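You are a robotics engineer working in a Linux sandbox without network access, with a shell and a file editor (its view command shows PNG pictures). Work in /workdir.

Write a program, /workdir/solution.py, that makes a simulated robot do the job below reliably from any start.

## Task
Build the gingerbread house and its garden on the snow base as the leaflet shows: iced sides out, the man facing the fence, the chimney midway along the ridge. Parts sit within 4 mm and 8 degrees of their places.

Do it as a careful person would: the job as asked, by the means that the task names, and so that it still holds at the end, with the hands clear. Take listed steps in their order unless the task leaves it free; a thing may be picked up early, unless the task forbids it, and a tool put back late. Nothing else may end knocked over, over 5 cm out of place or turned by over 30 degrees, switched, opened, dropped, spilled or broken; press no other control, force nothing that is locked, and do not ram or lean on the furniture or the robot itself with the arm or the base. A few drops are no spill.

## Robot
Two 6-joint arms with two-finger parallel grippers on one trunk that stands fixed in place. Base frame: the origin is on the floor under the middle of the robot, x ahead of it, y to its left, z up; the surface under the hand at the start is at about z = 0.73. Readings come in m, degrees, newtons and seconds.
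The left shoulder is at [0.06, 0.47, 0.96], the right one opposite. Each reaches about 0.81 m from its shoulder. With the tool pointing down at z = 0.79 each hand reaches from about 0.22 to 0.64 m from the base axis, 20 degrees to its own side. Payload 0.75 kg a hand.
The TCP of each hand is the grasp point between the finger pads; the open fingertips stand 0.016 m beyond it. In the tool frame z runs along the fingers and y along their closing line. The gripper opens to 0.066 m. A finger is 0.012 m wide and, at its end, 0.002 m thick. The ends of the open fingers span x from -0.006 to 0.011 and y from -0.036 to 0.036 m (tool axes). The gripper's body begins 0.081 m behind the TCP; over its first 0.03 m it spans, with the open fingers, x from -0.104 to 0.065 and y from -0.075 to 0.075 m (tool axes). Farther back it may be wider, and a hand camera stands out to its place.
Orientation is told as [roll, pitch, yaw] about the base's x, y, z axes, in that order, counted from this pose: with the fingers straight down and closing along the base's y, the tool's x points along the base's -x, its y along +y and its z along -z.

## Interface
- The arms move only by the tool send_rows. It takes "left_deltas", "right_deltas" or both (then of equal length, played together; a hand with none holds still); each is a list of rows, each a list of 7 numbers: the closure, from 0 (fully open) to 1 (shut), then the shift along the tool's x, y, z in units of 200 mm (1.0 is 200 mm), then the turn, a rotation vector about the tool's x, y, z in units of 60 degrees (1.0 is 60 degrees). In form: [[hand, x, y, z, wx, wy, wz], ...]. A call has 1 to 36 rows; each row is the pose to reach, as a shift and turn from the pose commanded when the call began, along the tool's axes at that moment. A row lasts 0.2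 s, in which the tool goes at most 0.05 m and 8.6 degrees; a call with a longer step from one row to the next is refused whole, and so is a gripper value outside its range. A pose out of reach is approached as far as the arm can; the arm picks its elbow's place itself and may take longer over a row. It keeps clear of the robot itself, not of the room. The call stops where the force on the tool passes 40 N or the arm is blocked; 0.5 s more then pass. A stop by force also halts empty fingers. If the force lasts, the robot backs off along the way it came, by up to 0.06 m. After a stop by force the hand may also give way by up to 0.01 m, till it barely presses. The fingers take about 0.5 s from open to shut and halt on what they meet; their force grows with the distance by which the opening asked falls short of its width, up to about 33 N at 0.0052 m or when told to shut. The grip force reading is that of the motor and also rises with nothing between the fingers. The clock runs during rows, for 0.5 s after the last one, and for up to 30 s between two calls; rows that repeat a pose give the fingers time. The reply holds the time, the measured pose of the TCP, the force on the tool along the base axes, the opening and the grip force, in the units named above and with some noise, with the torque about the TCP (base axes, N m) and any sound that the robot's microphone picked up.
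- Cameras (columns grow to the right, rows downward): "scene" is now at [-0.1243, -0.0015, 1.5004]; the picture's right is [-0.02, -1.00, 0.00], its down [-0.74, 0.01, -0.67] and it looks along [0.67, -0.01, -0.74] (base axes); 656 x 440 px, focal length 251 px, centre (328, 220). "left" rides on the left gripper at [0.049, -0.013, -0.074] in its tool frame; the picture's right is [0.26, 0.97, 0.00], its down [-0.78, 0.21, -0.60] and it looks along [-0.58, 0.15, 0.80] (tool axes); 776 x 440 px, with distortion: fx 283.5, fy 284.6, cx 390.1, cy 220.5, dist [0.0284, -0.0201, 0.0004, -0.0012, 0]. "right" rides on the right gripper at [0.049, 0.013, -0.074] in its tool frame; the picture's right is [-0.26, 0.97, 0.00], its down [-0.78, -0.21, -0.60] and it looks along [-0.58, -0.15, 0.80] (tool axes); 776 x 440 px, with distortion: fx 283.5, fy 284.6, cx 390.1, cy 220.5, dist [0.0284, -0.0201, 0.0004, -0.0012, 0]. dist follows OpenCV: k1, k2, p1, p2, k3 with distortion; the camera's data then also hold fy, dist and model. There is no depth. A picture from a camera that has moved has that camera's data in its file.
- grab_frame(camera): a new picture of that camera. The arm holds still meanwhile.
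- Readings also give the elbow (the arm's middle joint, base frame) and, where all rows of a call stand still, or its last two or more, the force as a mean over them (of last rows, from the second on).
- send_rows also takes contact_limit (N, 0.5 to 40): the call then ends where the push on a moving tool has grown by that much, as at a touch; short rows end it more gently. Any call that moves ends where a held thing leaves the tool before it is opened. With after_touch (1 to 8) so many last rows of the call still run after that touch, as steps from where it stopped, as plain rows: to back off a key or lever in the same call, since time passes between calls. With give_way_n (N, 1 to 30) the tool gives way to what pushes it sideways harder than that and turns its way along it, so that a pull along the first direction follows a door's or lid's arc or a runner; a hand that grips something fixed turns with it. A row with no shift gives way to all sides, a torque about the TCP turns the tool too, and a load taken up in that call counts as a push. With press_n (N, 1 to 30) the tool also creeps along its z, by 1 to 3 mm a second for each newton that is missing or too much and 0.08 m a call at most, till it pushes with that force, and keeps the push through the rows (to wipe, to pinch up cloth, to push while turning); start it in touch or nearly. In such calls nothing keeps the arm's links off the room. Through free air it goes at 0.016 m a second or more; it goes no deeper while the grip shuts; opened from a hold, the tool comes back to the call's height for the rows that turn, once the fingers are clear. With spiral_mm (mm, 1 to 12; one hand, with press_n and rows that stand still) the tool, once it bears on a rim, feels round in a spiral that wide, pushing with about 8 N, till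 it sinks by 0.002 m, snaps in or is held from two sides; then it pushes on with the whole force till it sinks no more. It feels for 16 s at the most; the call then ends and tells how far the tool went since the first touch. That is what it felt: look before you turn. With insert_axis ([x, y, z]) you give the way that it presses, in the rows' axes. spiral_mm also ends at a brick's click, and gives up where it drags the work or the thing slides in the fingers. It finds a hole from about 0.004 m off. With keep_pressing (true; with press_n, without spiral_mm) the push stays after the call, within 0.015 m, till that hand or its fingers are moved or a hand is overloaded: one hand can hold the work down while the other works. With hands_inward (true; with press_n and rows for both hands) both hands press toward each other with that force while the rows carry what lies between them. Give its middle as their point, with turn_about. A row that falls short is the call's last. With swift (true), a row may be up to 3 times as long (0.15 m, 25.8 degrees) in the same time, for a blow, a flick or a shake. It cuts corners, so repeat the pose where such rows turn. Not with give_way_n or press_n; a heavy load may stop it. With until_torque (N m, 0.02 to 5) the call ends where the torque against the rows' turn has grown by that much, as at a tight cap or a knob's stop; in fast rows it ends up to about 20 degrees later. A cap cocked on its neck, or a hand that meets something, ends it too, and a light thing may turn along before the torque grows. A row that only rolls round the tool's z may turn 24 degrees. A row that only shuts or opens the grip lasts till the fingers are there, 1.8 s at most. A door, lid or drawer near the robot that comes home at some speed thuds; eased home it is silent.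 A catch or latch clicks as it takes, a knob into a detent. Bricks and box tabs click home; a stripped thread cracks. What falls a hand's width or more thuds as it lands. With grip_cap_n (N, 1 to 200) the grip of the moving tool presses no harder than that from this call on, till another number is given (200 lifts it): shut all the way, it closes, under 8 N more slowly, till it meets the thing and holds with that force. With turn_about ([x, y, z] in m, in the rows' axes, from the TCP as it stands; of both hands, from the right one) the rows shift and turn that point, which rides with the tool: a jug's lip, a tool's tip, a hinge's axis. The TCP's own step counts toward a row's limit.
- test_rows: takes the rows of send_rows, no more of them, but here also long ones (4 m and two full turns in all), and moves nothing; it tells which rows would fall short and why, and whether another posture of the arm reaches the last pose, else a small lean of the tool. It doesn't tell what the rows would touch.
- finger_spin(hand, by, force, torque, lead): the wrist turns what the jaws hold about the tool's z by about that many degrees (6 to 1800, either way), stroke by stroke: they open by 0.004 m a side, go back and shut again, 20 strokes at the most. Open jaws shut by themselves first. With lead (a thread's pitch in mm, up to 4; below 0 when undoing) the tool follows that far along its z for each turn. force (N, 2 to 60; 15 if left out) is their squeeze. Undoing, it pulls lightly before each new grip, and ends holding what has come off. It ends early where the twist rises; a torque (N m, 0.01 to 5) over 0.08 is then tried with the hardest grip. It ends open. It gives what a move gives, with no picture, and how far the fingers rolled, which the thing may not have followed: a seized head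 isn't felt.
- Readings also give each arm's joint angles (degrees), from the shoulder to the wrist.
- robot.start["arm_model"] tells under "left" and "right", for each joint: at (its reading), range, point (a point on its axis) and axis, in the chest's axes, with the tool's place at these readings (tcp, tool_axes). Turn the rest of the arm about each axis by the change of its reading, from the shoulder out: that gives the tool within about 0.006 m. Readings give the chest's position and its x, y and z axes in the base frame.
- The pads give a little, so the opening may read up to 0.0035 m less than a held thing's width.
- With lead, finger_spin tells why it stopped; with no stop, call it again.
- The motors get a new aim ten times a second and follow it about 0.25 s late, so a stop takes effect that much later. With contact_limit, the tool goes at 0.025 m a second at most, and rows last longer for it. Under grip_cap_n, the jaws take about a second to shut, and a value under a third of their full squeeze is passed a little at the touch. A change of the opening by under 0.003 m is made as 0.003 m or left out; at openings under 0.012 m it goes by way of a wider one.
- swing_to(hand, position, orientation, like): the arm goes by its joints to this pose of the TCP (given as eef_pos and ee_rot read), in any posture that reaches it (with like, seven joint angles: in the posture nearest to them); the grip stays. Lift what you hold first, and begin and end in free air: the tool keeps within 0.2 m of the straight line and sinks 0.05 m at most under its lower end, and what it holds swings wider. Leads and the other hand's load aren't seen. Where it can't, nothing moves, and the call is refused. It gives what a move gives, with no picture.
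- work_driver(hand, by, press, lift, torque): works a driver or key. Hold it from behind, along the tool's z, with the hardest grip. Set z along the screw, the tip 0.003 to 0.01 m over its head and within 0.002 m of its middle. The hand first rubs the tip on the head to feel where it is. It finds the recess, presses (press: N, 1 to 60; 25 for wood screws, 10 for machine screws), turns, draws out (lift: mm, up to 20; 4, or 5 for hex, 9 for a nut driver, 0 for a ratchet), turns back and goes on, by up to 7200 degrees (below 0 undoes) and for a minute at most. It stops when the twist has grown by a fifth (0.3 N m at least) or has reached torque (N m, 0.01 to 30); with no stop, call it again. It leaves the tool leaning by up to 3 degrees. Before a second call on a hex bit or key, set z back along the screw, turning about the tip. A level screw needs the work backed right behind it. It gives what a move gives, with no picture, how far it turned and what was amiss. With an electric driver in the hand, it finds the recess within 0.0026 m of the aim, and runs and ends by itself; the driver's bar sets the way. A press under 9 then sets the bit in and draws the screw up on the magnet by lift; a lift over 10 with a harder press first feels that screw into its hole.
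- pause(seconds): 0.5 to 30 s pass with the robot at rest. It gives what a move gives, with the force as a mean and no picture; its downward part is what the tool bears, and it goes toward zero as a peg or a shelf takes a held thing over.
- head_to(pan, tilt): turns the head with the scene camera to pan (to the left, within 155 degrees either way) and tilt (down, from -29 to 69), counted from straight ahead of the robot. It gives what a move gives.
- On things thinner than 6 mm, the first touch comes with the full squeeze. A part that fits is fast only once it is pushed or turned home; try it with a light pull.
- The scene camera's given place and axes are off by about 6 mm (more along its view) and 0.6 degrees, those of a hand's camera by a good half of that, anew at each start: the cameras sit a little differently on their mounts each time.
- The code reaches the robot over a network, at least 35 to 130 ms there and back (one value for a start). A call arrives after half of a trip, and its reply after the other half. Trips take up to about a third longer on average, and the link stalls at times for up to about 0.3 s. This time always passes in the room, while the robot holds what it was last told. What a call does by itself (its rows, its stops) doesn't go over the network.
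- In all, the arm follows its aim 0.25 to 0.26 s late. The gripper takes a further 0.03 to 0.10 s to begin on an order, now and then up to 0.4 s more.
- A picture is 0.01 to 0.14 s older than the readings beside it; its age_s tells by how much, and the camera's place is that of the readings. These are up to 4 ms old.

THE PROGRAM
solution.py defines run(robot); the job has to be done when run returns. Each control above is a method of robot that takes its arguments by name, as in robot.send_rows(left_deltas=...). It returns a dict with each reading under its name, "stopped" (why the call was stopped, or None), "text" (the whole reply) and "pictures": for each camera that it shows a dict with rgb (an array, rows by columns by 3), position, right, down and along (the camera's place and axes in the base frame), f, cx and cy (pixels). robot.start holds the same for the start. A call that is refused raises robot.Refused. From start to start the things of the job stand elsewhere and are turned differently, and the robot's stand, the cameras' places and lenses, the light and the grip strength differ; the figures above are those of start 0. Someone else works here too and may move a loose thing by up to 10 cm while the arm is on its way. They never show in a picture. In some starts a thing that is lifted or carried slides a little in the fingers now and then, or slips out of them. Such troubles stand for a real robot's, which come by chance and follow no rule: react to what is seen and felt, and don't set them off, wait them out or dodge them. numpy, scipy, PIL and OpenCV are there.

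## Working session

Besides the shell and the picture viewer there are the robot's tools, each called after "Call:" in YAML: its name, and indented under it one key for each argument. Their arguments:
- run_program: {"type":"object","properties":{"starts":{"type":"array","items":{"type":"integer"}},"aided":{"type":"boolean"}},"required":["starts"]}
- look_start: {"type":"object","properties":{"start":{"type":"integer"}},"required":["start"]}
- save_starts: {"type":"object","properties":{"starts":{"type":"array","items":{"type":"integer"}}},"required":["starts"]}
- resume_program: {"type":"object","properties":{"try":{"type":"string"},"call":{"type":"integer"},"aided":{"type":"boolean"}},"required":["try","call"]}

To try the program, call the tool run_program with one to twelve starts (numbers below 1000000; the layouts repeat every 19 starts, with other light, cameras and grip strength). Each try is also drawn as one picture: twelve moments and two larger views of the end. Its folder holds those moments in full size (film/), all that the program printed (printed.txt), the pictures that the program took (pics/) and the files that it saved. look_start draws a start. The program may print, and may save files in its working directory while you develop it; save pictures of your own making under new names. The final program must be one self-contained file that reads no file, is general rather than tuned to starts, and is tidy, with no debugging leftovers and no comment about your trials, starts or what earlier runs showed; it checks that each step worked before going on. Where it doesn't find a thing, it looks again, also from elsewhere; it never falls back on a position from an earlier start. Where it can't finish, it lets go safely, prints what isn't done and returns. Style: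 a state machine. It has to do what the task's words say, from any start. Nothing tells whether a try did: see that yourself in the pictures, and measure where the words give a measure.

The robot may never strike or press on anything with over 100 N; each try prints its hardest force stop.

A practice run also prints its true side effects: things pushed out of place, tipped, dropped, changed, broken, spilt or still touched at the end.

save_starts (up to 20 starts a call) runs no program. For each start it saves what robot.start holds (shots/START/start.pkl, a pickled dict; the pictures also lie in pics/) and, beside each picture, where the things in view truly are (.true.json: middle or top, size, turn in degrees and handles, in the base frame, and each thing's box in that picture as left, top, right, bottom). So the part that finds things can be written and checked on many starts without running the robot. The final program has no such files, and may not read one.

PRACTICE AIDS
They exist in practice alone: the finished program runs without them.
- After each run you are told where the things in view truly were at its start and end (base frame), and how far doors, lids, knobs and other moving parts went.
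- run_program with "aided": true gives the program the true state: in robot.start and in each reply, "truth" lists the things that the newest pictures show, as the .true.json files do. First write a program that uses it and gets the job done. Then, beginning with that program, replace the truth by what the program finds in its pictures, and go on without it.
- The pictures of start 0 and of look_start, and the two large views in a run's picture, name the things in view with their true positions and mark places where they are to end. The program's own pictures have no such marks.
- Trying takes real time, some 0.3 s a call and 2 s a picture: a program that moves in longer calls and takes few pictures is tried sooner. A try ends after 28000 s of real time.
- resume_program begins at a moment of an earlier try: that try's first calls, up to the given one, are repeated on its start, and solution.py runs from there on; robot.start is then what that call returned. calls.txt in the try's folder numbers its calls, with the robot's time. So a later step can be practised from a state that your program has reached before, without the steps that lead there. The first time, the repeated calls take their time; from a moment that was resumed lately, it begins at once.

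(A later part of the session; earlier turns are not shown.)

```bash
cd /workdir && cat src/f_motion.py src/e_world.py
```

```text
# ---------------------------------------------------------------- driving the arms

class Dropped(Exception):
    """What a hand held has left it."""


class Blocked(Exception):
    """A move was stopped."""


class NoWay(Blocked):
    """No way was found for a move, so it wasn't begun."""


def read_joints(reply, hand):
    """Joint angles, sharpened by the finer reading of the tool's pose."""
    q = np.radians(np.delete(reply[hand + "_joint angles"], 2)) * JOINT_SIGNS[hand]
    turned = Rotation.from_euler("xyz", reply[hand + "_ee_rot"], degrees=True).as_matrix()
    tool, model = pose(turned @ FINGERS_DOWN, np.array(reply[hand + "_eef_pos"]) * 1000), forward(hand, q)
    weights = np.repeat([1 / 0.1, 1 / np.radians(0.05)], 3)
    slopes = adjoint(inverse(model)) @ joint_twists(hand, q) * weights[:, None]
    system = np.r_[slopes, np.eye(6) / np.radians(0.04)]
    return q + np.linalg.lstsq(system, np.r_[to_twist(inverse(model) @ tool) * weights, np.zeros(6)])[0]


def lag(hand, q, way):
    """How far each joint's aim must lie from where it is to stop, given its way (-1, 0 or 1)."""
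    tool, points, _ = chain(hand, q)
    levers = np.diff([points[1], points[2], points[3], tool[:3, 3]], axis=0) @ spin(Z * q[0])[:, 0]
    load = levers @ (1, 0.7, 0.15) / 1000
    ahead = np.array([0.12, 0.15 - 1.2 * load, -0.15, 0.15, 0.12, 0.1])
    back = np.array([-0.12, -0.35 - 4.0 * load, -0.75, -0.15, -0.24, -0.1])
    return np.radians((ahead + back) / 2 + way * (ahead - back) / 2)


def rows_between(hand, a, b, pace):
    """How many rows (a fraction) the way between two joint poses takes at a pace in mm a row."""
    distance, angle = gap(forward(hand, a), forward(hand, b))
    return max(distance / pace, angle / 7.0, np.degrees(np.abs(b - a).max()) / 9.0)


def paced(hand, path, pace):
    """Resamples a path of joint poses into rows that start and end gently."""
    marks = np.cumsum([0] + [rows_between(hand, a, b, pace) + 1e-9 for a, b in zip(path, path[1:])])
    ramp = [0.35, 0.7] if marks[-1] > 2.5 else []
    steps = np.array(ramp + [1] * max(1, int(np.ceil(marks[-1] - 2 * sum(ramp)))) + ramp[::-1])
    at = np.cumsum(steps) / steps.sum() * marks[-1]
    return list(np.array([np.interp(at, marks, column) for column in np.array(path).T]).T)


class Rig:
    """Plays joint paths on the robot, making up for the joints' sag and friction."""

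    def __init__(self, robot, world):
        self.robot, self.world = robot, world
        self.closure = dict.fromkeys(HANDS, 0.0)
        self.way = {name: np.zeros(6) for name in HANDS}
        self.note(robot.start)
        self.aim = {name: self.resting_aim(hand) for name, hand in world.hands.items()}
        for name, hand in world.hands.items():
            hand.view = View(robot.start["pictures"][name])

    def note(self, reply):
        for name, hand in self.world.hands.items():
            hand.place_at(read_joints(reply, name))
            hand.opening, hand.squeeze = reply[name + "_opening"] * 1000, reply[name + "_gripper_force"]

    def resting_aim(self, hand):
        return hand.joints.read + lag(hand.name, hand.joints.read, self.way[hand.name])

    def aims_for(self, hand, path):
        aims, last, way = [], hand.joints.read.copy(), self.way[hand.name]
        for q in path:
            changed = ((q - last) * way > 0) | (np.abs(q - last) > np.radians(0.12))
            way[changed], last[changed] = np.sign(q - last)[changed], q[changed]
            aims.append(q + lag(hand.name, q, way))
        return aims

    def play(self, paths, free=True, shakes=None):
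        """Moves hands through rows of joint poses; in free air it learns from where they stop."""
        if any(q is None for path in paths.values() for q in path):
            raise NoWay("out of reach")
        count = max(len(path) for path in paths.values())
        before = {hand: hand.joints.read for hand in paths}
        aims = {hand: np.array(self.aims_for(hand, path + path[-1:] * (count - len(path))))
                + (0 if shakes is None else shakes) for hand, path in paths.items()}
        self.send(aims)
        for hand in paths:
            moved = np.abs(hand.joints.read - before[hand]) > np.radians(0.15)
            error = self.resting_aim(hand) - self.aim[hand.name]
            slack = np.abs(lag(hand.name, hand.joints.read, 1) - lag(hand.name, hand.joints.read, -1))
            stuck = np.where(error * self.way[hand.name] < 0, error, error - error.clip(-slack, slack))
            self.aim[hand.name] = self.aim[hand.name] + free * 0.7 * np.where(moved, error, stuck)

    def send(self, aims):
        rows, last = {hand: [] for hand in aims}, {hand: self.aim[hand.name] for hand in aims}
        for step in zip(*aims.values()):
            sizes = [gap(forward(hand.name, last[hand]), forward(hand.name, q)) for hand, q in zip(aims, step)]
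            parts = int((np.array(sizes) / (48, 8.2)).max()) + 1
            for hand, q in zip(aims, step):
                rows[hand] += list(np.linspace(last[hand], q, parts + 1)[1:])
                last[hand] = q
        for first in range(0, len(rows[hand]), 36):
            self.call({hand: some[first:first + 36] for hand, some in rows.items()})

    def call(self, aims, **options):
        deltas = {}
        for hand, some in aims.items():
            origin = inverse(forward(hand.name, self.aim[hand.name]))
            units = np.repeat([200, np.radians(60)], 3)
            deltas[hand.name + "_deltas"] = [
                [self.closure[hand.name], *(to_twist(origin @ forward(hand.name, q)) / units).tolist()] for q in some]
            self.aim[hand.name] = some[-1]
        try:
            reply = self.robot.send_rows(**deltas, **options)
        except self.robot.Refused as refusal:
            reply = dict(self.robot.pause(seconds=0.5), stopped=str(refusal))
        self.note(reply)
        trouble = reply["stopped"]
        for hand in aims:
            if reply["stopped"] or hand.name + " hand out of reach" in reply["text"]:
                short = gap(forward(hand.name, self.aim[hand.name]), forward(hand.name, self.resting_aim(hand)))
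                trouble = trouble or (short[0] > 10 or short[1] > 4) and "the arm fell short"
                self.way[hand.name][:] = 0
                self.aim[hand.name] = self.resting_aim(hand)
        if self.world.holder() and not any(hand.held and hand.grips() for hand in self.world.hands.values()):
            raise Dropped()
        if trouble:
            raise Blocked(trouble)

    def set_opening(self, hand, opening):
        """The fingers go to this opening during the hand's next move."""
        self.closure[hand.name] = float(np.clip(1 - opening / FULL_OPENING, 0, 1))

    def grip(self, hand, opening, **options):
        self.set_opening(hand, opening)
        self.call({hand: [self.aim[hand.name]]}, **options)

    def line(self, hand, goal, start=None):
        """Joint poses along a straight line of the tool."""
        origin = hand.tool.world() if start is None else start
        count = int(max(np.array(gap(origin, goal)) / (10, 4))) + 1
        path = [hand.solve(blend(origin, goal, k / count)) for k in range(count + 1)]
        path[0] = hand.joints.read if start is None else path[0]
        if any(q is None for q in path) or np.abs(np.diff(path, axis=0)).max() > 1.5:
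            raise NoWay("out of reach")
        return path

    def glide(self, hand, goal, pace=12.0, free=True):
        self.play({hand: paced(hand.name, self.line(hand, goal), pace)}, free)

    def settle(self, hand, tool, point, tolerance, tries=3):
        """Corrects the tool's pose until a point on it is within a tolerance along its axes."""
        for _ in range(tries):
            miss = carry(inverse(tool) @ hand.tool.world(), point) - point
            if (np.abs(miss) < tolerance).all():
                break
            self.glide(hand, tool, pace=4.0)

    def step(self, hand, step, rows=1):
        """Turns some joints a little; the others' aims go to the middle of their friction, so that they stay put."""
        before = self.resting_aim(hand)
        self.way[hand.name] = np.sign(step) * (np.abs(step) > np.radians(0.02))
        start = self.aim[hand.name] + self.resting_aim(hand) - before
        self.call({hand: list(np.linspace(start, start + step, rows + 1)[1:])})

    def nudge(self, hand, point, goal, ways, tolerance=0.6):
        """Brings a point on the tool onto a line or plane through a goal by the wrist, whose steps are the finest."""
        across = np.linalg.svd(np.array(ways))[2][len(ways):]
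        for _ in range(6):
            at = carry(hand.tool.world(), point)
            miss, slopes = across @ (goal - at), across @ hand.joints.slopes(at) * (0, 0, 0, 1, 1, 0)
            if np.linalg.norm(miss) < tolerance:
                break
            step = slopes.T @ np.linalg.solve(slopes @ slopes.T + 60 ** 2 * np.eye(len(miss)), miss)
            self.step(hand, 0.7 * step.clip(-0.012, 0.012))

    def sink(self, hand, point, distance):
        """Lowers a point by the shoulder alone, so that it keeps to a true arc."""
        self.step(hand, np.eye(6)[1] * distance / np.linalg.norm(hand.joints.slopes(point)[:, 1]), 4)

    def dip(self, hand, point, goal, beyond):
        """Sinks a point on the tool through a goal."""
        arc, pushes = hand.joints.slopes(goal)[:, 1], 0
        for _ in range(6):
            left = (goal - carry(hand.tool.world(), point)) @ unit(arc)
            pushes += left < 1
            if left < -0.7 * beyond or pushes > 2:
                break
            if left >= 1:
                self.nudge(hand, point, goal, [arc], 0.8)
            self.sink(hand, goal, min(left + beyond, 3.5))

    def look(self, hand):
        hand.view = View(self.robot.grab_frame(camera=hand.name)["pictures"][hand.name])
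        read = backward(hand.name, hand.view.stated @ inverse(camera_mount(hand.name)))
        if read is not None and np.abs(read - hand.joints.read).max() < np.radians(2):
            hand.place_at(read)

    def look_around(self, *pan_and_tilt):
        if pan_and_tilt:
            self.note(self.robot.head_to(pan=pan_and_tilt[0], tilt=pan_and_tilt[1]))
        head = self.world.head
        head.view = View(self.robot.grab_frame(camera="scene")["pictures"]["scene"])
        head.camera.settle(None, head.view.stated, spread((6, 6, 10), 0.6))
        return head

# ---------------------------------------------------------------- the kit and its leaflet

def standing(x, y, z, yaw):
    """A plate on edge; at a yaw of 0 its iced face looks along -y."""
    return shift(x, y, z) @ turn(Z, yaw) @ turn(X, 90)


def on_slope(side):
    return standing(0, 35, 118, 90 * side) @ turn(X, -45) @ shift(0, -92, 3)


SHAPES = {"wall": wall_shape(), "front gable": gable_shape(True), "back gable": gable_shape(False),
          "roof": roof_shape(), "chimney": chimney_shape(), "forked tree": tree_shape(True),
          "pointed tree": tree_shape(False), "lollipop": lollipop_shape(), "man": man_shape(),
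          "fence": fence_shape()}

ONE_SIDED = ("wall", "front gable", "man", "fence")

# The racks stand on the mat, and the parts are packed into them like this.
RACKS = {
    "plate rack": (shift(5, 300, 14), rack_shape(300, 150, [rectangle(x, 0, 8, 128) for x in range(-130, 131, 52)])),
    "garden rack": (shift(-11, -313, 14), rack_shape(250, 200, [rectangle(x, 0, 8, 180) for x in (-105, -40, 25)]
                                                  + [rectangle(90, 57, 8, 66)])),
    "block": (shift(145, -315.5, 30), [Slab(rectangle(0, 0, 24, 105), -30, 0, WHITE, flank=SHADE,
                                            holes=[disc(0, y, 2.7, 8) for y in (-32.5, 32.5)])])}
PACKING = [("wall", "plate rack", standing(-130, 0, -3, -90)), ("wall", "plate rack", standing(-78, 0, -3, -90)),
           ("roof", "plate rack", standing(-26, 0, -14, -90)), ("roof", "plate rack", standing(26, 0, -14, -90)),
           ("back gable", "plate rack", standing(78, 0, -14, -90)),
           ("front gable", "plate rack", standing(130, 0, -14, -90)),
           ("chimney", "garden rack", standing(95, -45, 0, -90)), ("man", "garden rack", standing(90, 57, -3, -90))]
for side in (-1, 1):
    PACKING += [("fence", "garden rack", standing(-105, 49 * side, -3, -90)),
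                ("forked tree", "garden rack", standing(-40, 45 * side, -3, -90)),
                ("pointed tree", "garden rack", standing(25, 45 * side, -14, -90)),
                ("lollipop", "block", shift(0, 32.5 * side, 28))]

TABLE_HEIGHT, MAT_SIZE, MAT_THICKNESS, BASE_THICKNESS = 730.0, (314, 842), 8.0, 16.0
FLEX, ROUGHLY = spread(1.0, 0.35), spread(2.5, 4)
TIP = np.array([3.7, 0, 16])


def lying(shifts, turns):
    """The spread of a thing that rests flat on a level top."""
    return spread((shifts, shifts, 0.2), (0.08, 0.08, turns))


# Ever wider allowances for a thing's having moved since it was last seen.
RESTING = (lying(0.3, 0.1), lying(6, 3), lying(30, 10))
STANDING = (spread(0.2, 0.3), spread(3, 5))
SLIDING = (spread((0.25, 0.1, 0.25), (0.25, 0.5, 0.12)), spread((2.5, 0.1, 2.5), (2.5, 5, 1.2)),
           spread((7, 0.1, 7), (3, 15, 1.5)))


def gripper(tool, opening):
    return [(tool, PALM)] + [(tool @ shift(y=side * opening / 2), FINGERS[side]) for side in (-1, 1)]


class Part(Thing):
    """A piece of the kit. A lollipop is loose in its block and rolls, so it is always looked for."""

    def __init__(self, belief, kind, rack, local):
        super().__init__(belief, kind, SHAPES[kind], rack, local, spread(0.8, 1.2))
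        self.radius = np.linalg.norm(self.hull.corners - self.middle, axis=1).max()
        self.colour = RED if kind == "lollipop" else GREEN if "tree" in kind else BROWN
        self.located, self.strayed, self.searches = kind != "lollipop", False, 0


class Hand:
    """The frames of one hand, from its joints to its camera."""

    def __init__(self, belief, name):
        self.name, self.opening, self.held, self.grasp = name, FULL_OPENING, None, None
        self.view, self.calibrations, self.squeeze = None, 0, 0.0
        self.joints = Joints(belief, name)
        self.tool = Frame(belief, self.joints, np.eye(4), FLEX)
        self.camera = Frame(belief, self.tool, camera_mount(name), spread((2, 2, 4.5), 0.25))

    def place_at(self, read):
        """Takes new joint readings; what was known of the arm's flex fades as it moves."""
        memory = np.exp(-np.linalg.norm(read - self.joints.read) / 1.5)
        self.joints.read = read
        self.tool.local = from_twist(to_twist(self.tool.local) * memory)
        self.joints.belief.loosen(self.tool, FLEX * (1 - memory ** 2), memory)

    def grips(self):
        return self.squeeze > 2.5 and self.opening > 1.5

    def solve(self, tool):
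        """The joint readings at which the tool truly has this pose, or None."""
        q = backward(self.name, tool @ inverse(self.tool.local))
        return None if q is None else q - self.joints.offset

    def tool_at(self, read):
        return forward(self.name, read + self.joints.offset) @ self.tool.local

    def body(self, tool=None, opening=None):
        """The solids of the gripper and the forearm: as they are now, or for a pose of the tool."""
        tool = self.tool.world() if tool is None else tool
        solids, q = gripper(tool, self.opening if opening is None else opening), backward(self.name, tool)
        if q is not None:
            _, points, axes = chain(self.name, q)
            solids.append((pose(np.c_[np.cross(axes[2], axes[3]), axes[2], axes[3]], points[3]), ARM))
        return solids


class World:
    """Everything on the table, and the looking that keeps its places up to date."""

    def __init__(self):
        self.belief, self.rng = Belief(), np.random.default_rng(0)
        self.hands = {name: Hand(self.belief, name) for name in HANDS}
        self.head = SimpleNamespace(view=None, camera=Frame(self.belief, None, np.eye(4), spread(6, 0.6)))
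        top = TABLE_HEIGHT + MAT_THICKNESS
        mat = [Slab(rectangle(0, 0, *MAT_SIZE), -MAT_THICKNESS, 0, MAT, step=8)]
        self.mat = Thing(self.belief, "mat", mat, None, shift(470, 30, top), spread((70, 30, 3), (0.1, 0.1, 3)))
        self.base = Thing(self.belief, "base", base_shape(), self.mat, shift(z=BASE_THICKNESS), lying(80, 30))
        self.base.located = False
        self.racks = {name: Thing(self.belief, name, pieces, self.mat, local, lying(3, 1))
                      for name, (local, pieces) in RACKS.items()}
        self.parts = [Part(self.belief, kind, self.racks[rack], local) for kind, rack, local in PACKING]
        self.things = [self.mat, self.base, *self.racks.values(), *self.parts]
        self.table, self.backdrop = (
            Thing(self.belief, name, [Slab(outline, -30, high, WOOD, step=80)], self.mat, np.eye(4), spread(0, 0))
            for name, outline, high in (("table", rectangle(0, 0, 900, 1500), -MAT_THICKNESS),
                                        ("backdrop", rectangle(MAT_SIZE[0] / 2 + 200, 0, 160, 1500), 260)))

    def other(self, hand):
        return next(other for other in self.hands.values() if other is not hand)

    def holder(self):
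        return next((hand for hand in self.hands.values() if hand.held), None)

    def slacks(self, thing):
        if any(hand.held is thing for hand in self.hands.values()):
            return [about(inverse(thing.local) @ shift(*TIP), slack) for slack in SLIDING]
        return STANDING if thing in self.parts else RESTING[:1] if thing is self.mat else RESTING

    def lose(self, part):
        part.settle(self.mat, inverse(self.mat.world()) @ part.world(), spread(5, 10))
        part.located, part.searches = False, 0

    def standing_things(self, but=()):
        return [thing for thing in self.things + [self.table, self.backdrop] if thing.located and thing not in but]

    def surroundings(self, camera, but=None):
        """All that a camera may see besides one thing, in the camera's frame."""
        solids = [(thing.world(), thing.pieces) for thing in self.standing_things([but, self.table, self.backdrop])]
        solids += [solid for hand in self.hands.values() for solid in hand.body()] + [(np.eye(4), PLATFORM)]
        into = inverse(camera.world())
        return [(into @ place, pieces) for place, pieces in solids]

    def heights(self, points):
        """The height of the topmost surface at some places on the table."""
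        eye, loads = np.r_[points.mean(0), TABLE_HEIGHT + 1e5], [hand.held for hand in self.hands.values()]
        solids = [(shift(*-eye) @ thing.world(), thing.pieces) for thing in self.standing_things([self.backdrop, *loads])]
        return np.maximum(eye[2] - 1e5 * cast(lifted(points - eye[:2], -1e5), solids)[0], TABLE_HEIGHT)

    def floor(self, near, reach=120):
        """A function that gives the height of the broad tops under points near a place."""
        grid = np.mgrid[-reach:reach + 1:2, -reach:reach + 1:2].reshape(2, -1).T + near[:2]
        heights = cv2.erode(self.heights(grid).reshape(reach + 1, -1), np.ones((5, 5)))

        def height(points):
            cells = np.clip((points[..., :2] - near[:2] + reach + 1) // 2, 0, reach).astype(int)
            return heights[cells[..., 0], cells[..., 1]]
        return height

    def match(self, sight, thing, slack=0.0):
        expected = inverse(sight.camera.world()) @ thing.world()
        prior = self.belief.doubt(sight.camera, thing) + slack
        return Match(sight.view, expected, prior, thing.pieces, self.surroundings(sight.camera, thing), self.rng)

    def observe(self, sights, thing, slacks=(0.0,)):
        """Refines a thing's place, and all that hangs on it; returns the evidence that it is there."""
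        options = []
        for rank, slack in enumerate(slacks):
            matches = [self.match(sight, thing, slack) for sight in sights]
            options.append((sum(match.evidence for match in matches) - 3 * rank, -rank, matches))
            if all(match.settled() for match in matches):
                break
        evidence, rank, matches = max(options)
        if evidence <= 0:
            return evidence
        self.belief.loosen(thing, slacks[-rank])
        total = 0.0
        for k in np.argsort([-match.evidence for match in matches]):
            match = self.match(sights[k], thing) if total else matches[k]
            total += match.evidence
            if match.evidence > 0:
                self.belief.absorb(sights[k].camera, thing, match.place, match.prior, match.covariance)
        return total

    def hunt(self, sights, thing, guesses, doubt):
        """Tries guesses of a thing's place on its parent, and observes it at the best of them."""
        before, options = thing.local, []
        for guess in guesses:
            thing.settle(thing.parent, guess, doubt)
            matches = [self.match(sight, thing) for sight in sights]
            match, sight = max(zip(matches, sights), key=lambda pair: pair[0].evidence)
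            found = to_twist(inverse(thing.world()) @ sight.camera.world() @ match.place)
            options.append((sum(match.evidence for match in matches), -len(options),
                            guess @ from_twist(doubt @ np.linalg.solve(match.prior, found))))
        thing.settle(thing.parent, max(options)[2] if max(options)[0] > 0 else before, doubt)
        return self.observe(sights, thing)

    def rethink_hold(self, hand):
        """Looks in both hands' pictures for the held part swung round the fingers, or turned over."""
        part = hand.held
        guesses = [turn_about(TIP, Y, angle) @ part.local for angle in (0, -25, 25, -50, 50)]
        guesses += [part.local @ turn_about(part.middle, axis, 180)
                    for axis in ((X, Y, Z) if part.name == "roof" else (Y,) if part.name in ONE_SIDED else ())]
        return self.hunt(list(self.hands.values()), part, guesses, about(part.middle, spread(3, 6)))

    def clues(self, sight):
        table = (inverse(sight.camera.world()) @ self.table.world(), self.table.pieces)
        return Clues(sight.view, sight.camera.world(), self.surroundings(sight.camera) + [table])

    def fit(self, part, clues, place):
        """The evidence in some pictures for a part's being roughly at a place."""
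        doubt = about(part.middle, ROUGHLY)
        return sum(Match(clue.view, inverse(clue.camera) @ place, doubt, part.pieces, clue.solids, self.rng).evidence
                   for clue in clues)

    def identify(self, part, clues, near, berths):
        """Puts a part where it best explains some pictures, near a point or in a berth; returns the evidence."""
        sketch, floor = Sketch(part.pieces, part.middle, part.radius, part.colour), self.floor(near)
        guesses = berths + sketch.guesses(clues, floor, near, self.rng)
        evidence = [self.fit(part, clues, guess) for guess in guesses]
        place = guesses[np.argmax(evidence)]
        corners = carry(place, part.hull.corners)
        sunk = (floor(corners) - corners[:, 2]).max()
        place = shift(z=sunk * (0 < sunk < 7)) @ place
        part.settle(self.mat, inverse(self.mat.world()) @ place, about(part.middle, ROUGHLY))
        part.strayed = True
        return max(evidence)

    def calibrate(self, hand):
        """Finds how the camera sits on the hand from the finger tips in its picture."""
        prior = self.belief.doubt(hand.camera, hand.tool)
        tips = [FingerTip(side, hand.opening) for side in (-1, 1)]
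        match = Match(hand.view, inverse(hand.camera.local), prior, tips, [], self.rng)
        if match.quality >= 0.6:
            self.belief.absorb(hand.camera, hand.tool, match.place, prior, match.covariance)
        return match.quality >= 0.6
```

```bash
cd /workdir && cat src/g_planning.py
```

```text
# ---------------------------------------------------------------- planning

def leaned(hand, tool, pivot, most=50.0, elbow=34.0, hinge=None):
    """The pose, leaning toward the shoulder about a point as little as reach asks, and that lean."""
    axis = unit(np.cross(pivot - SHOULDER[hand.name], Z))
    axis = axis if hinge is None else hinge * np.sign(hinge @ axis)

    def reaches(angle):
        q = backward(hand.name, turn_about(pivot, axis, angle) @ tool)
        return q is not None and np.degrees(q[2]) >= elbow

    low, high = 0.0, 0.0 if reaches(0) else most
    while high - low > 0.2:
        middle = (low + high) / 2
        low, high = (low, middle) if reaches(middle) else (middle, high)
    return turn_about(pivot, axis, high) @ tool, high


def above(hand, point, height, swivel=0.0):
    """A pose that looks down on a point, with the camera on the shoulder's side or swivelled."""
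    outward = np.degrees(np.arctan2(*(point - SHOULDER[hand.name])[1::-1]))
    tool = shift(*point + Z * height) @ turn(Z, outward + swivel) @ pose(FINGERS_DOWN)
    return leaned(hand, tool, np.array(point, float), elbow=45.0)[0]


def gazing(hand, point, azimuth, elevation, distance, overhand=False):
    """A pose whose camera sees a point past the finger tips, from under the hand or over it."""
    eye = camera_mount(hand.name)[:3, 3]
    sight = unit(TIP - eye)
    slant = np.degrees(np.arctan2(-sight[0], sight[2])) * (1 if overhand else -1)
    tool = turn(Z, azimuth) @ turn(Y, elevation - 90 - slant) @ turn(Z, 180 * overhand) @ pose(FINGERS_DOWN)
    return shift(*point) @ tool @ shift(*-eye - distance * sight)


def strain(q):
    """A cost for a posture near the ends of the joints' ranges."""
    if joint_margin(q) < 0:
        return np.inf
    degrees = np.degrees(q)
    return (max(0, 50 - degrees[2]) / 14) ** 2 + (max(0, 35 - degrees[4]) / 10) ** 2 \
        + (max(0, 12 - joint_margin(q)) / 6) ** 2 + (degrees[5] / 250) ** 2


class Obstacles:
    """Convex solids to keep clear of, each given as (pose, hulls)."""

    def __init__(self, solids):
        self.solids = [(inverse(place), hull, carry(place, hull.skin)) for place, hulls in solids for hull in hulls]
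        self.bounds = np.array([(skin.min(0), skin.max(0)) for _, _, skin in self.solids])

    def clearance(self, solids, enough=20.0):
        """The least distance from other convex solids, up to enough."""
        least = enough
        for place, hulls in solids:
            into = inverse(place)
            for hull in hulls:
                corners = carry(place, hull.corners)
                apart = np.maximum(self.bounds[:, 0] - corners.max(0), corners.min(0) - self.bounds[:, 1])
                for k in np.flatnonzero(apart.max(1) < least):
                    frame, other, skin = self.solids[k]
                    least = min(least, hull.distance(carry(into, skin)).min(),
                                other.distance(carry(frame, corners)).min())
        return least


def scenery(world, but=()):
    """All that stands on the table now."""
    return [(thing.world(), [thing.hull]) for thing in world.standing_things(but)] + [(np.eye(4), PLATFORM)]


def route(rig, hand, goal):
    """A joint path to a pose that keeps the arm and its load clear, no higher than need be."""
    start, other = hand.tool.world(), rig.world.other(hand)
    things, other_arm = Obstacles(scenery(rig.world, [hand.held])), Obstacles(other.body())
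    berth = 8 if other.held else 20

    def room(tool):
        solids = hand.body(tool) + ([(tool @ hand.held.local, [hand.held.hull])] if hand.held else [])
        return min(things.clearance(solids), other_arm.clearance(solids, 20 + berth) - berth)

    def risk(path):
        """Whether a path touches something, and how much room it lacks for comfort."""
        lacks = []
        for tool in (hand.tool_at(q) for q in paced(hand.name, path, 12.0)):
            near = [(free, np.linalg.norm(tool[:2, 3] - end[:2, 3])) for end, free in ends]
            least = min([2.0] + [free - 4 + 0.1 * away for free, away in near])
            comfort = min([16.0] + [free - 1.5 + 0.25 * away for free, away in near])
            lacks.append(np.array([least, comfort]) - room(tool))
        touch, lack = np.max(lacks, axis=0)
        return touch > 0, lack

    def via(tool, height, inward):
        if not height:
            return tool
        aside = inward * unit((SHOULDER[hand.name] - tool[:3, 3]) * (1, 1, 0))
        tool = shift(*aside + Z * max(0, height - tool[2, 3])) @ tool
        return leaned(hand, tool, tool[:3, 3], elbow=26.0)[0]

    if joint_margin(hand.solve(goal)) < -3:
        raise NoWay("out of reach")
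    if not other.held and other_arm.clearance(hand.body(goal), berth) < berth:
        raise NoWay("the other arm is in the way")
    ends, options = [(start, room(start)), (goal, room(goal))], []
    heights = min(start[2, 3], goal[2, 3]) + np.arange(30, 300, 30)
    for leave, arrive, height in [(0, 0, 0), *product((0, 130), (0, 130), heights)]:
        try:
            path = rig.line(hand, via(start, height, leave))
            last = rig.line(hand, goal, start=via(goal, height, arrive))
        except NoWay:
            continue
        path += list(np.linspace(path[-1], last[0], 12)[1:-1]) + last
        if min(joint_margin(q) for q in path) > min(-3, joint_margin(path[0]) - 1):
            touches, lack = risk(path)
            options.append((touches, lack + (leave + arrive) / 130, len(options), path))
            if not touches and lack <= 0 or height == heights[-1] and min(options)[:2] < (False, 5):
                break
    if not options or min(options)[0]:
        raise NoWay("no clear way")
    return min(options)[3]


class Spot:
    """Where a part goes and how it is held on its way there.

    It comes in along its own `way` from `hover` mm off, and its point `lead` engages over the last
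    `depth` mm. The finger tips hold it `grip` mm above its foot. It fits onto its `mates`, and it
    is let go in the pose `let_go` so that the fingers clear the parts that stand `close`. One hand
    may put it in one of the `stopovers` for the other to take it from there.
    """

    def __init__(self, name, kind, local, hand, grip, depth=11.0, hover=28.0, way=-Y, lead=(0, -11, 0), mates=(),
                 spins=(0,)):
        self.name, self.kind, self.local, self.hand, self.grip = name, kind, local, hand, grip
        self.depth, self.hover, self.way, self.lead = depth, hover, way, np.array(lead, float)
        self.mates, self.spins, self.close, self.stopovers, self.let_go = mates, spins, (), (), np.eye(4)
        self.slant, self.most_tries = {"roof": (3.0, 7), "lollipop": (4.2, 22)}.get(kind, (6.0, 7))
        self.part, self.done, self.tries = None, False, 0

    def ready(self):
        return all(mate.done for mate in self.mates)

    def variants(self):
        """The poses that look alike."""
        return [self.local @ turn(self.way, angle) for angle in self.spins]

    def nearest(self, local):
        return min(self.variants(), key=lambda variant: gap(variant, local)[1])

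    def short(self, variant, back):
        """A variant's pose so far back from where it is let go."""
        return self.local @ shift(*-self.way * back) @ self.let_go @ inverse(self.local) @ variant

    def drift(self):
        """How far the parts that it fits onto stand beside their places, where it meets them."""
        point = carry(self.local, self.lead)
        drifts = [carry(mate.part.local @ inverse(mate.nearest(mate.part.local)), point) - point
                  for mate in self.mates]
        return np.mean(drifts or [np.zeros(3)], axis=0) * (1, 1, 0)

    def error(self, part, base):
        """The distance and angle by which a part is out of this place."""
        local = inverse(base.world()) @ part.world()
        twist = to_twist(inverse(self.nearest(local) @ shift(*part.middle)) @ local @ shift(*part.middle))
        if self.kind == "lollipop":
            twist[5] = 0
        return np.linalg.norm(twist[:3]), np.degrees(np.linalg.norm(twist[3:]))


def leaflet():
    """The places on the base, in the order of the leaflet's steps."""
    sides, both_ways = {-1: "left", 1: "right"}, (0, 180)
    walls = [Spot(f"{sides[s]} wall", "wall", standing(45 * s, 35, 0, 90 * s), "left", 44) for s in sides]
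    gables = [Spot(kind, kind, standing(0, y, 0, yaw), "left", 92, 33.0, 76.0, lead=(0, 16, 0), mates=walls, spins=spins)
              for kind, y, yaw, spins in (("back gable", 75, 180, (0,)), ("front gable", -5, 0, (0,)))]
    roofs = [Spot(f"{sides[s]} roof panel", "roof", on_slope(s), "left", grip, 10.0, way=-Z, lead=(0, 45, -3), mates=gables)
             for s, grip in zip(sides, (74, 80))]
    roofs[1].close, roofs[1].let_go = roofs[:1], turn_about((0, 10, -3), X, 6.5)
    chimney = Spot("chimney", "chimney", standing(0, 35, 113.5, 0), "right", 23, 9.0, lead=(0, 5, 0), mates=roofs,
                   spins=both_ways)
    chimney.let_go = shift(y=2)
    forks = [Spot(f"{sides[s]} forked tree half", "forked tree", standing(102 * s, -40, 0, 0), "right", 16, spins=both_ways)
             for s in sides]
    points = [Spot(f"{sides[s]} pointed tree half", "pointed tree", standing(102 * s, -40, 0, 90), "right", 51, 24.0, 60.0,
                   lead=(0, 14, 0), mates=[fork], spins=both_ways) for s, fork in zip(sides, forks)]
    for spot in points:
        spot.close, spot.let_go = spot.mates, shift(y=12)
    sweets = [Spot(f"{sides[s]} lollipop", "lollipop", shift(108 * s, 70, 46), "right", 0, 10.8, way=-Z, lead=(0, 0, -58),
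                   spins=range(0, 360, 15)) for s in (1, -1)]
    sweets[0].stopovers = sweets[1:]
    for spot in sweets:
        spot.let_go = shift(z=1.2)
    man = Spot("man", "man", standing(-36, -52, 0, 0), "right", 33)
    man.let_go = turn_about((0, -5, 0), X, 5)
    fences = [Spot(f"{sides[s]} fence", "fence", standing(56 * s, -95, 0, 0), "right", 13) for s in sides]
    return walls + gables + roofs + [chimney] + forks + points + [man] + sweets + fences


class Grasp:
    """The tool's pose in a part's frame, and the part's width between the fingers.

    The tool may lean by `give` degrees to reach the part, and `sink` so far beyond it as to feel
    the top that it lies on. Only a `final` grasp puts a part in its place.
    """

    def __init__(self, tool, width, cost, play=16.0, give=0.0, sink=0.0, final=False):
        self.tool, self.width, self.cost, self.opening = tool, width, cost, width + play
        self.give, self.sink, self.final = give, sink, final

    def depth(self, part):
        """How far the fingers reach over the part."""
        points = carry(inverse(self.tool), part.hull.skin)
        return TIP[2] - points[np.abs(points[:, 0]) < 30, 2].min()

    def sweep(self):
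        """The gripper on the part, and on its way to and from it."""
        return [solid for back, opening in ((0, self.width), (0, self.opening), (25, self.opening))
                for solid in gripper(self.tool @ shift(z=-back), opening)]


ON_BALL = shift(-TIP[0], 0, -10)


def pinch(tips, bearing, facing):
    """The tool with its tips at a point of a plate's faces; at a bearing of 0 it comes from the top."""
    return shift(*tips) @ turn(Z, bearing) @ turn(X, 90) @ turn(Z, facing) @ shift(*-TIP)


def grasps(spot):
    """The ways to hold a part so that it can be put in this place."""
    if spot.kind == "lollipop":
        return [Grasp(turn(Z, twirl) @ turn(X, 180) @ turn(Y, -tilt) @ ON_BALL, 22.0, (tilt / 35) ** 2, final=True)
                for twirl in range(0, 360, 15) for tilt in range(0, 51, 10)]
    found = []
    for facing in (0, 90, 180, 270) if spot.kind == "chimney" else (0, 180):
        width = (32.0 if facing % 180 else 24.0) if spot.kind == "chimney" else 6.0
        for tilt, higher in product(range(-40, 41, 5), (0, 5, 10) if spot.kind == "man" else (0,)):
            tool = pinch((0, spot.grip + higher), 0, facing) @ turn_about(TIP, Y, -tilt)
            cost = (tilt / (32 if tilt > 0 else 20)) ** 2 + (higher / 8) ** 2
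            found.append(Grasp(tool, width, cost, give=10.0, final=True))
    return found


# Where a part that lies flat can be pinched by its edges: middle, closing direction, width, play.
EDGES = {"wall": [((s * 50.1, 48), 0, 11.8, 5.5) for s in (-1, 1)],
         "back gable": [((s * 54.6, 17), 0, 10.8, 5.5) for s in (-1, 1)],
         "roof": [((s * 51.1, 45), 0, 13.8, 5.5) for s in (-1, 1)],
         "forked tree": [((0, 22), 0, 43, 14), ((0, -7), 0, 28, 14)],
         "pointed tree": [((0, 22), 0, 43, 14), ((0, 41), 0, 30, 14)],
         "man": [((0, 32), 0, 39, 14), ((0, 47), 0, 19, 12), ((0, 4), 0, 28, 14),
                 *(((s * 15.5, 32), 90, 10, 11) for s in (-1, 1)), *(((s * 15, 18.5), 90, 37, 12) for s in (-1, 1))],
         "fence": [((x, 11), 90, 44, 14) for x in (-13, 0, 13)]}
EDGES["front gable"] = EDGES["back gable"] + [((s * 37, 18), 0, 46, 12) for s in (-1, 1)]


def edge_grasps(part):
    found, angles = [], list(product(range(-40, 41, 10), range(-18, 19, 6), (0, 180), (0, 180)))
    for (middle, closing, width, play), (tilt, sway, side, flip) in product(EDGES.get(part.name, ()), angles):
        rise = np.sin(np.radians(np.abs([tilt, sway])))
        depth = 2.5 - 5.2 * rise[0] - (width + play) / 2 * rise[1]
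        if (width + play / 2) * rise[1] < 3.5:
            tool = (shift(*middle) @ turn(Z, closing - 90 + flip) @ turn(Y, side) @ shift(z=depth)
                    @ turn(X, sway) @ turn(Y, tilt) @ shift(*-TIP))
            cost = 1 + (tilt / 25) ** 2 + (sway / 9) ** 2 + np.linalg.norm(middle - part.middle[:2]) / 30
            found.append(Grasp(tool, width, cost, play, sink=2.0))
    return found


def face_grasps(part):
    """Grasps of a part's faces, or of a lollipop's band from the side of its stick."""
    if part.name == "lollipop":
        return [Grasp(turn(Z, twirl) @ turn(X, 180) @ turn(Y, tilt) @ shift(z=4) @ shift(*-TIP), 22.0, 0.5, play=12.0)
                for twirl, tilt in product(range(0, 360, 15), range(120, 241, 15))]
    found, slab, steps = [], part.pieces[0], np.arange(-90.0, 90)
    for bearing, aside in product(range(0, 360, 30), range(-36, 37, 12)):
        across, back = turn(Z, bearing)[:2, :2].T
        line = part.middle[:2] + aside * across - np.outer(steps, back)
        solid = np.all([slab.colour_at(slab.lower, line + side * across) >= 0 for side in (-3, 3)], axis=0)
        first, depth = solid.argmax(), 16 if part.radius < 50 else 22
        if solid[first:first + depth].all():
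            cost = np.linalg.norm(line[first + depth] - part.middle[:2]) / 25
            found += [Grasp(pinch(line[first + depth], bearing, facing), slab.high - slab.low, cost, play=18.0)
                      for facing in (0, 180)]
    if part.name == "chimney":
        found += [Grasp(shift(y=26) @ turn(X, bearing) @ pinch((0, -3), 0, facing), 32.0, 0.5)
                  for bearing, facing in product(range(0, 360, 15), (90, 270))]
< truncated lines 286-346 >
...depth + 18)]
        options.append((sum(strain(hand.solve(tool)) for tool in tools) * 0.75, local, tools[0]))
    cost, best = cheapest(options, lambda _, tool: crowding(obstacles.clearance(hand.body(tool, grasp.width + 8), 9)))
    return cost, best and best[0]


def final_grasps(world, hand, spot, obstacles):
    """The costs of and the grasps by which a hand can put a part in its place."""
    rated = [(grasp.cost + placing(world, hand, spot, grasp, obstacles)[0], grasp) for grasp in grasps(spot)]
    return sorted((entry for entry in rated if entry[0] < np.inf), key=lambda entry: entry[0])


def plan_pick(world, part, spot, obstacles):
    """The cheapest way to take a part, as its cost and (hand, grasp); a final grasp if one will do."""
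    def direct(hand, grasp):
        cost = squeezing_in(hand, part, grasp, obstacles)
        return cost + placing(world, hand, spot, grasp, obstacles)[0] if cost < np.inf else cost

    def rated(some):
        return [(reaching(hand, part, grasp) + world.rng.random() * spot.tries, hand, grasp)
                for hand, grasp in product(world.hands.values(), some)]

    best = cheapest(rated(grasps(spot)), direct)
    if best[0] < 25 or not any(final_grasps(world, hand, spot, obstacles) for hand in world.hands.values()):
        return best
    some = ball_grasps(part) if part.name == "lollipop" else edge_grasps(part) + face_grasps(part)
    cost, found = cheapest(rated(some), lambda hand, grasp: squeezing_in(hand, part, grasp, obstacles))
    return min(best, (cost + 25, found), key=lambda entry: entry[0])


def plan_handover(world, giver, spot, obstacles):
    """The other hand's grasp of the held part, and the pose in which the part is held out to it."""
    part, taker = giver.held, world.other(giver)
    hold = Grasp(inverse(part.local), giver.grasp.width, 0.0, giver.grasp.opening - giver.grasp.width)

    def clash(holding, grasp):
        return crowding(holding.clearance(grasp.sweep(), 15) / 1.5 - 2)

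    def taking_back(grasp):
        following = Obstacles(grasp.sweep())
        cost = cheapest(givers[:24], lambda final: clash(following, final))[0]
        return cost if part.name == "lollipop" else min(25, cost)

    takers, givers = (final_grasps(world, hand, spot, obstacles) for hand in (taker, giver))
    holding = Obstacles(hold.sweep())
    options = [(cost + clash(holding, grasp), grasp) for cost, grasp in takers]
    for grasp in face_grasps(part) if takers or givers else ():
        cost = grasp.cost + clash(holding, grasp) + 8
        if cost < np.inf:
            options.append((cost + taking_back(grasp), grasp))

    def meeting(grasp, place):
        arms = giver.body(place @ hold.tool), taker.body(place @ grasp.tool @ shift(z=-20))
        rooms = [Obstacles(arms[k]).clearance(arms[1 - k][-1:], 45) for k in (0, 1)]
        return crowding(min(*rooms, obstacles.clearance(arms[0] + arms[1], 45)) / 3 - 6)

    places = [pose(rotation, world.rng.uniform((290, -130, 890), (400, 130, 1030))) @ shift(*-part.middle)
              for rotation in Rotation.random(1200, random_state=world.rng).as_matrix()]
    places = [(strain(giver.solve(place @ hold.tool)) + (place[2, 3] - 890) / 70, place) for place in places]
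    places = [(cost + strain(giver.solve(place @ hold.tool @ shift(z=-50))), place) for cost, place in places if cost < 8]
    meetings = [(cost + more + sum(strain(taker.solve(place @ grasp.tool @ shift(z=-back))) for back in (0, 70)), grasp, place)
                for cost, grasp in sorted(options, key=lambda entry: entry[0])[:8] for more, place in places]
    return cheapest(meetings, meeting)[1]


def plan_set_down(world, hand):
    """The tool's pose that brings the held part down onto a free, level patch."""
    part, options = hand.held, []
    standing = Obstacles(scenery(world, [part, world.mat, world.table, world.base, *world.racks.values()])
                         + world.other(hand).body())
    everything = Obstacles(scenery(world, [part]))
    points = carry(world.mat.world(), lifted(np.mgrid[-120:121:40, -360:361:40].reshape(2, -1).T, 0))
    for point, swivel in product(np.c_[points[:, :2], world.heights(points[:, :2])], (-60, 0, 60)):
        tool = above(hand, point, 40.0, swivel)
        lowest = min(carry(tool @ part.local, part.hull.corners)[:, 2].min(), carry(tool, TIP)[2] - 3)
        tool = shift(z=point[2] + 1.5 - lowest) @ tool
        options.append((strain(hand.solve(tool)) + np.linalg.norm((point - SHOULDER[hand.name])[:2]) / 100, tool))

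    def crowded(tool):
        solids = hand.body(tool) + [(tool @ part.local, [part.hull])]
        return crowding(standing.clearance(solids, 72) / 8 - 1) if everything.clearance(solids, 1) > 0 else np.inf

    return cheapest(options, crowded)[1]


def plan_watch(world, worker, part, place, tools):
    """Poses for the idle hand, best first, whose camera adds to what the worker's tells of a part.

    The worker takes these tool poses, and holds the part at that place in the first of them.
    """
    watcher = world.other(worker)
    near_worker = Obstacles([solid for tool in tools for solid in worker.body(tool, worker.grasp.opening)])
    near_things = Obstacles(scenery(world))
    fixed = [(thing.world(), thing.pieces) for thing in world.things if thing.located and thing is not part]
    fixed += worker.body(tools[0])

    def information(hand, tool, more=()):
        into = inverse(tool @ hand.camera.local)
        others = [(into @ where, pieces) for where, pieces in [*fixed, *more]]
        return Outline(hand.view, into @ place, part.pieces, others, limit=80).information(into @ place)

    known = information(worker, tools[0]) / 4 + np.linalg.inv(about(part.middle, spread(3, 5)))
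    levers = np.array([adjoint(shift(*-corner))[:3] for corner in part.hull.corners])
    point, options = carry(place, part.middle) - 12 * Z, []
    views = product(range(0, 360, 20), (22, 32, 42), (165, 200, 245, 290), (False, True))
    for k, tool in enumerate([watcher.tool.world()] + [gazing(watcher, point, *view) for view in views]):
        cost = strain(watcher.solve(tool)) / 2 + 0.7 * bool(k)
        if cost < np.inf:
            body = watcher.body(tool, FULL_OPENING)
            cost += crowding((near_worker.clearance(body, 45) - 20) / 2.5) + crowding(near_things.clearance(body, 30) - 18)
        if cost < 8:
            doubt = np.linalg.inv(known + information(watcher, tool, body))
            options.append((cost + 2 * np.log(np.einsum("pij,jk,pik->p", levers, doubt, levers).mean()), k, tool))
    return [tool for _, _, tool in sorted(options)]


def in_sight(view, solids, points):
    """Which points, given like the solids in a camera's frame, it shows well."""
    shown = (points[:, 2] > 40) & view.inside(view.pixels(points), 25) & (np.linalg.norm(points, axis=1) < 420)
    shown[shown] = cast(points[shown], solids)[0] > 0.98
    return shown


def plan_look(world, points, weights, earlier=()):
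    """Hands and poses, best first, that show the most weight of some points, from a new side."""
    points, weights = points[np.argsort(-weights)[:250]], np.sort(weights)[::-1][:250]
    nearness = np.exp(-(np.linalg.norm(points[:, None] - points, axis=-1) / 90) ** 2)
    target, options = points[(nearness @ weights).argmax()], []
    things = [(thing.world(), thing.pieces) for thing in world.standing_things([world.table, world.backdrop])]
    obstacles = Obstacles(scenery(world))
    for hand, *view in product(world.hands.values(), range(0, 360, 30), (40, 60, 80), (195, 260), (False, True)):
        tool = gazing(hand, target, *view)
        cost = strain(hand.solve(tool)) / 2 + view[2] / 130 + (80 - view[1]) / 60
        if cost < 8:
            body, camera = hand.body(tool, FULL_OPENING), tool @ hand.camera.local
            cost += crowding(obstacles.clearance(body, 30) - 18)
            cost += sum(4 * np.exp((unit(eye - target) @ unit(camera[:3, 3] - target) - 1) * 6) for eye in earlier)
        if cost < 12:
            solids = [(inverse(camera) @ place, pieces) for place, pieces in things + body]
            shown = in_sight(hand.view, solids, carry(inverse(camera), points))
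            options.append((cost - 6 * np.log(weights @ shown + 1e-9), len(options), hand, tool))
    return [option[2:] for option in sorted(options)]


class Search:
    """Points on the table, weighted by how likely a missing part is to lie there unseen.

    Its berths are the free slots and seats, in the racks and on the base, that it may have fallen into.
    """

    def __init__(self, world, part, spots, overview, cameras):
        grid = carry(world.mat.world(), lifted(np.mgrid[-200:241:16, -480:481:16].reshape(2, -1).T, 0))[:, :2]
        self.world, self.part, self.points = world, part, np.c_[grid, world.heights(grid) + 6]
        self.least = 60 if part.name == "lollipop" else part.radius ** 2 / 8
        self.cameras, self.patches, self.clues = cameras, [], None
        self.weights = self.round(part.centre(), 60)
        for _, point in overview.blobs(part.colour, 2 * self.least):
            self.weights += self.round(point, 25) * 3
        berths = [world.racks[rack].world() @ local for kind, rack, local in PACKING if kind == part.name]
        berths += [world.base.world() @ spot.local for spot in spots if spot.kind == part.name]
        twins = [other.world() for other in world.parts if other.located and other.name == part.name]
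        self.berths = [berth for berth in berths if all(gap(berth, twin)[0] > 30 for twin in twins)]

    def round(self, point, radius):
        return 1 / (1 + (np.linalg.norm((self.points - point)[:, :2], axis=1) / radius) ** 2) ** 2

    def take_in(self, clues):
        """Ticks off what a picture shows; tells whether it holds a new patch of the part's colour."""
        self.clues = clues
        self.cameras.append(clues.camera)
        self.weights[in_sight(clues.view, clues.solids, carry(inverse(clues.camera), self.points))] *= 0.05
        blobs = sorted(clues.blobs(self.part.colour, self.least), key=lambda blob: -blob[0])
        patches = [point for _, point in blobs] + [carry(berth, self.part.middle) for berth in self.berths
                                                   if self.world.fit(self.part, [clues], berth) > 5]
        patches = [point for point in patches if self.round(point, 20).max() > 0.5
                   and all(np.linalg.norm(point - old) > 25 for old in self.patches)]
        self.patches += patches[:1]
        return bool(patches)


# The base is slid into each arm's reach by shut finger tips that sit in two of its free slots.

PINS = {side: [np.array([side * 106, -40, -6.0]), np.array([side * 68, -95, -6.0])] for side in (-1, 1)}
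STAGES = {"left": (112.0, -90.0), "right": (0.0, -38.0)}


def stage(world, name):
    """Where the base has to be for one hand to build on it."""
    mat, (y, yaw) = world.mat.world(), STAGES[name]
    x = max(425.0, mat[0, 3] - MAT_SIZE[0] / 2 + 68)
    return shift(x, y, mat[2, 3] + BASE_THICKNESS) @ turn(Z, yaw)


def slide_path(world, start, goal, swing):
    """Poses of the base on its way to a goal's position, turning by a swing and keeping between the racks."""
    low, high = (pick(carry(world.racks[name].world(), world.racks[name].hull.corners)[:, 1])
                 for pick, name in ((max, "garden rack"), (min, "plate rack")))
    count, path = int(max(abs(swing) / 4, gap(start, goal)[0] / 9)) + 2, []
    for k in np.linspace(0, 1, count):
        turned = turn(Z, swing * k) @ pose(start[:3, :3])
        half = carry(turned, world.base.hull.corners)[:, 1].max() + 8
        x, y, z = start[:3, 3] + (goal[:3, 3] - start[:3, 3]) * (k, k, 0)
        path.append(shift(x, y + (np.clip(y, low + half, high - half) - y) * min(1, 6 * k), z) @ turned)
    return path


class Pin:
    """How one hand's shut fingers stand in a slot of the base."""

    def __init__(self, hand, point, flip, tilt, sway):
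        self.hand, self.point = hand, point
        self.cost = (tilt / 25) ** 2 + (sway / 10) ** 2
        self.local = (shift(*point) @ turn(X, sway) @ turn(Y, tilt * np.sign(point[0])) @ turn(Z, flip)
                      @ pose(FINGERS_DOWN) @ shift(*-TIP))

    def tool(self, base):
        return leaned(self.hand, base @ self.local, carry(base, self.point), 40.0, 42.0)[0]

    def height(self, base):
        """How far the finger tips are over the base's top."""
        return carry(inverse(base.world()) @ self.hand.tool.world(), TIP)[2]

    def rate(self, path, built):
        """Adds the cost of following the base, on which the built parts stand."""
        self.tools = [self.tool(base) for base in path]
        joints = [self.hand.solve(tool) for tool in self.tools]
        self.cost += max(strain(q) for q in joints)
        if self.cost < np.inf:
            in_base = [inverse(base) @ tool for base, tool in zip(path, self.tools)]
            self.cost += max((tool[1, 2] / 0.25) ** 2 + (tool[0, 2] / 0.5) ** 2 for tool in in_base)
            self.cost += crowding(min(built.clearance(gripper(tool, 0.0), 14) for tool in in_base) - 5)
            self.cost += np.inf if np.abs(np.diff(joints, axis=0)).max() > 2 else 0
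        return self


def plan_slide(world, goal, spots):
    """A path of the base toward a goal, as far as two pins can take it, and those pins."""
    start, options = world.base.world(), []
    placed = [(spot.part.local, [spot.part.hull]) for spot in spots if spot.done]
    built = Obstacles(placed + [(shift(z=-100), [world.base.hull])])
    free = {side: [point for point in points if built.clearance([(shift(*point), FINGERS[1][:1])]) > 0]
            for side, points in PINS.items()}
    wanted = wrap(heading(goal) - heading(start))
    for share in (1, 0.75, 0.5, 0.33, 0.2, -0.4):
        if abs(wanted * share) > 115 or share < 0 and abs(wanted) < 130:
            continue
        path = slide_path(world, start, goal, wanted * share)
        few = [path[k] for k in np.linspace(0, len(path) - 1, 4).astype(int)]
        for side in (-1, 1):
            left, right = (sorted((Pin(hand, point, flip, tilt, sway).rate(few, built) for point in free[s]
                                   for flip in (0, 180) for tilt in (0, 15, 30) for sway in (0, 12)),
                                  key=lambda pin: pin.cost)[:8]
                           for hand, s in zip(world.hands.values(), (side, -side)))
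            for a, b in ((a, b) for a in left for b in right if a.cost + b.cost < np.inf):
                room = min(Obstacles(gripper(one, 0.0)).clearance(gripper(two, 0.0), 50)
                           for one, two in zip(a.tools, b.tools))
                cost = a.cost + b.cost + crowding((room - 20) / 3) + 12 * (1 - share)
                options.append((cost + 300 / np.linalg.norm(a.point - b.point), len(options), path, (a, b)))
    if not options or min(options)[0] == np.inf:
        raise NoWay("the base is out of reach")
    return min(options)[2:]
```

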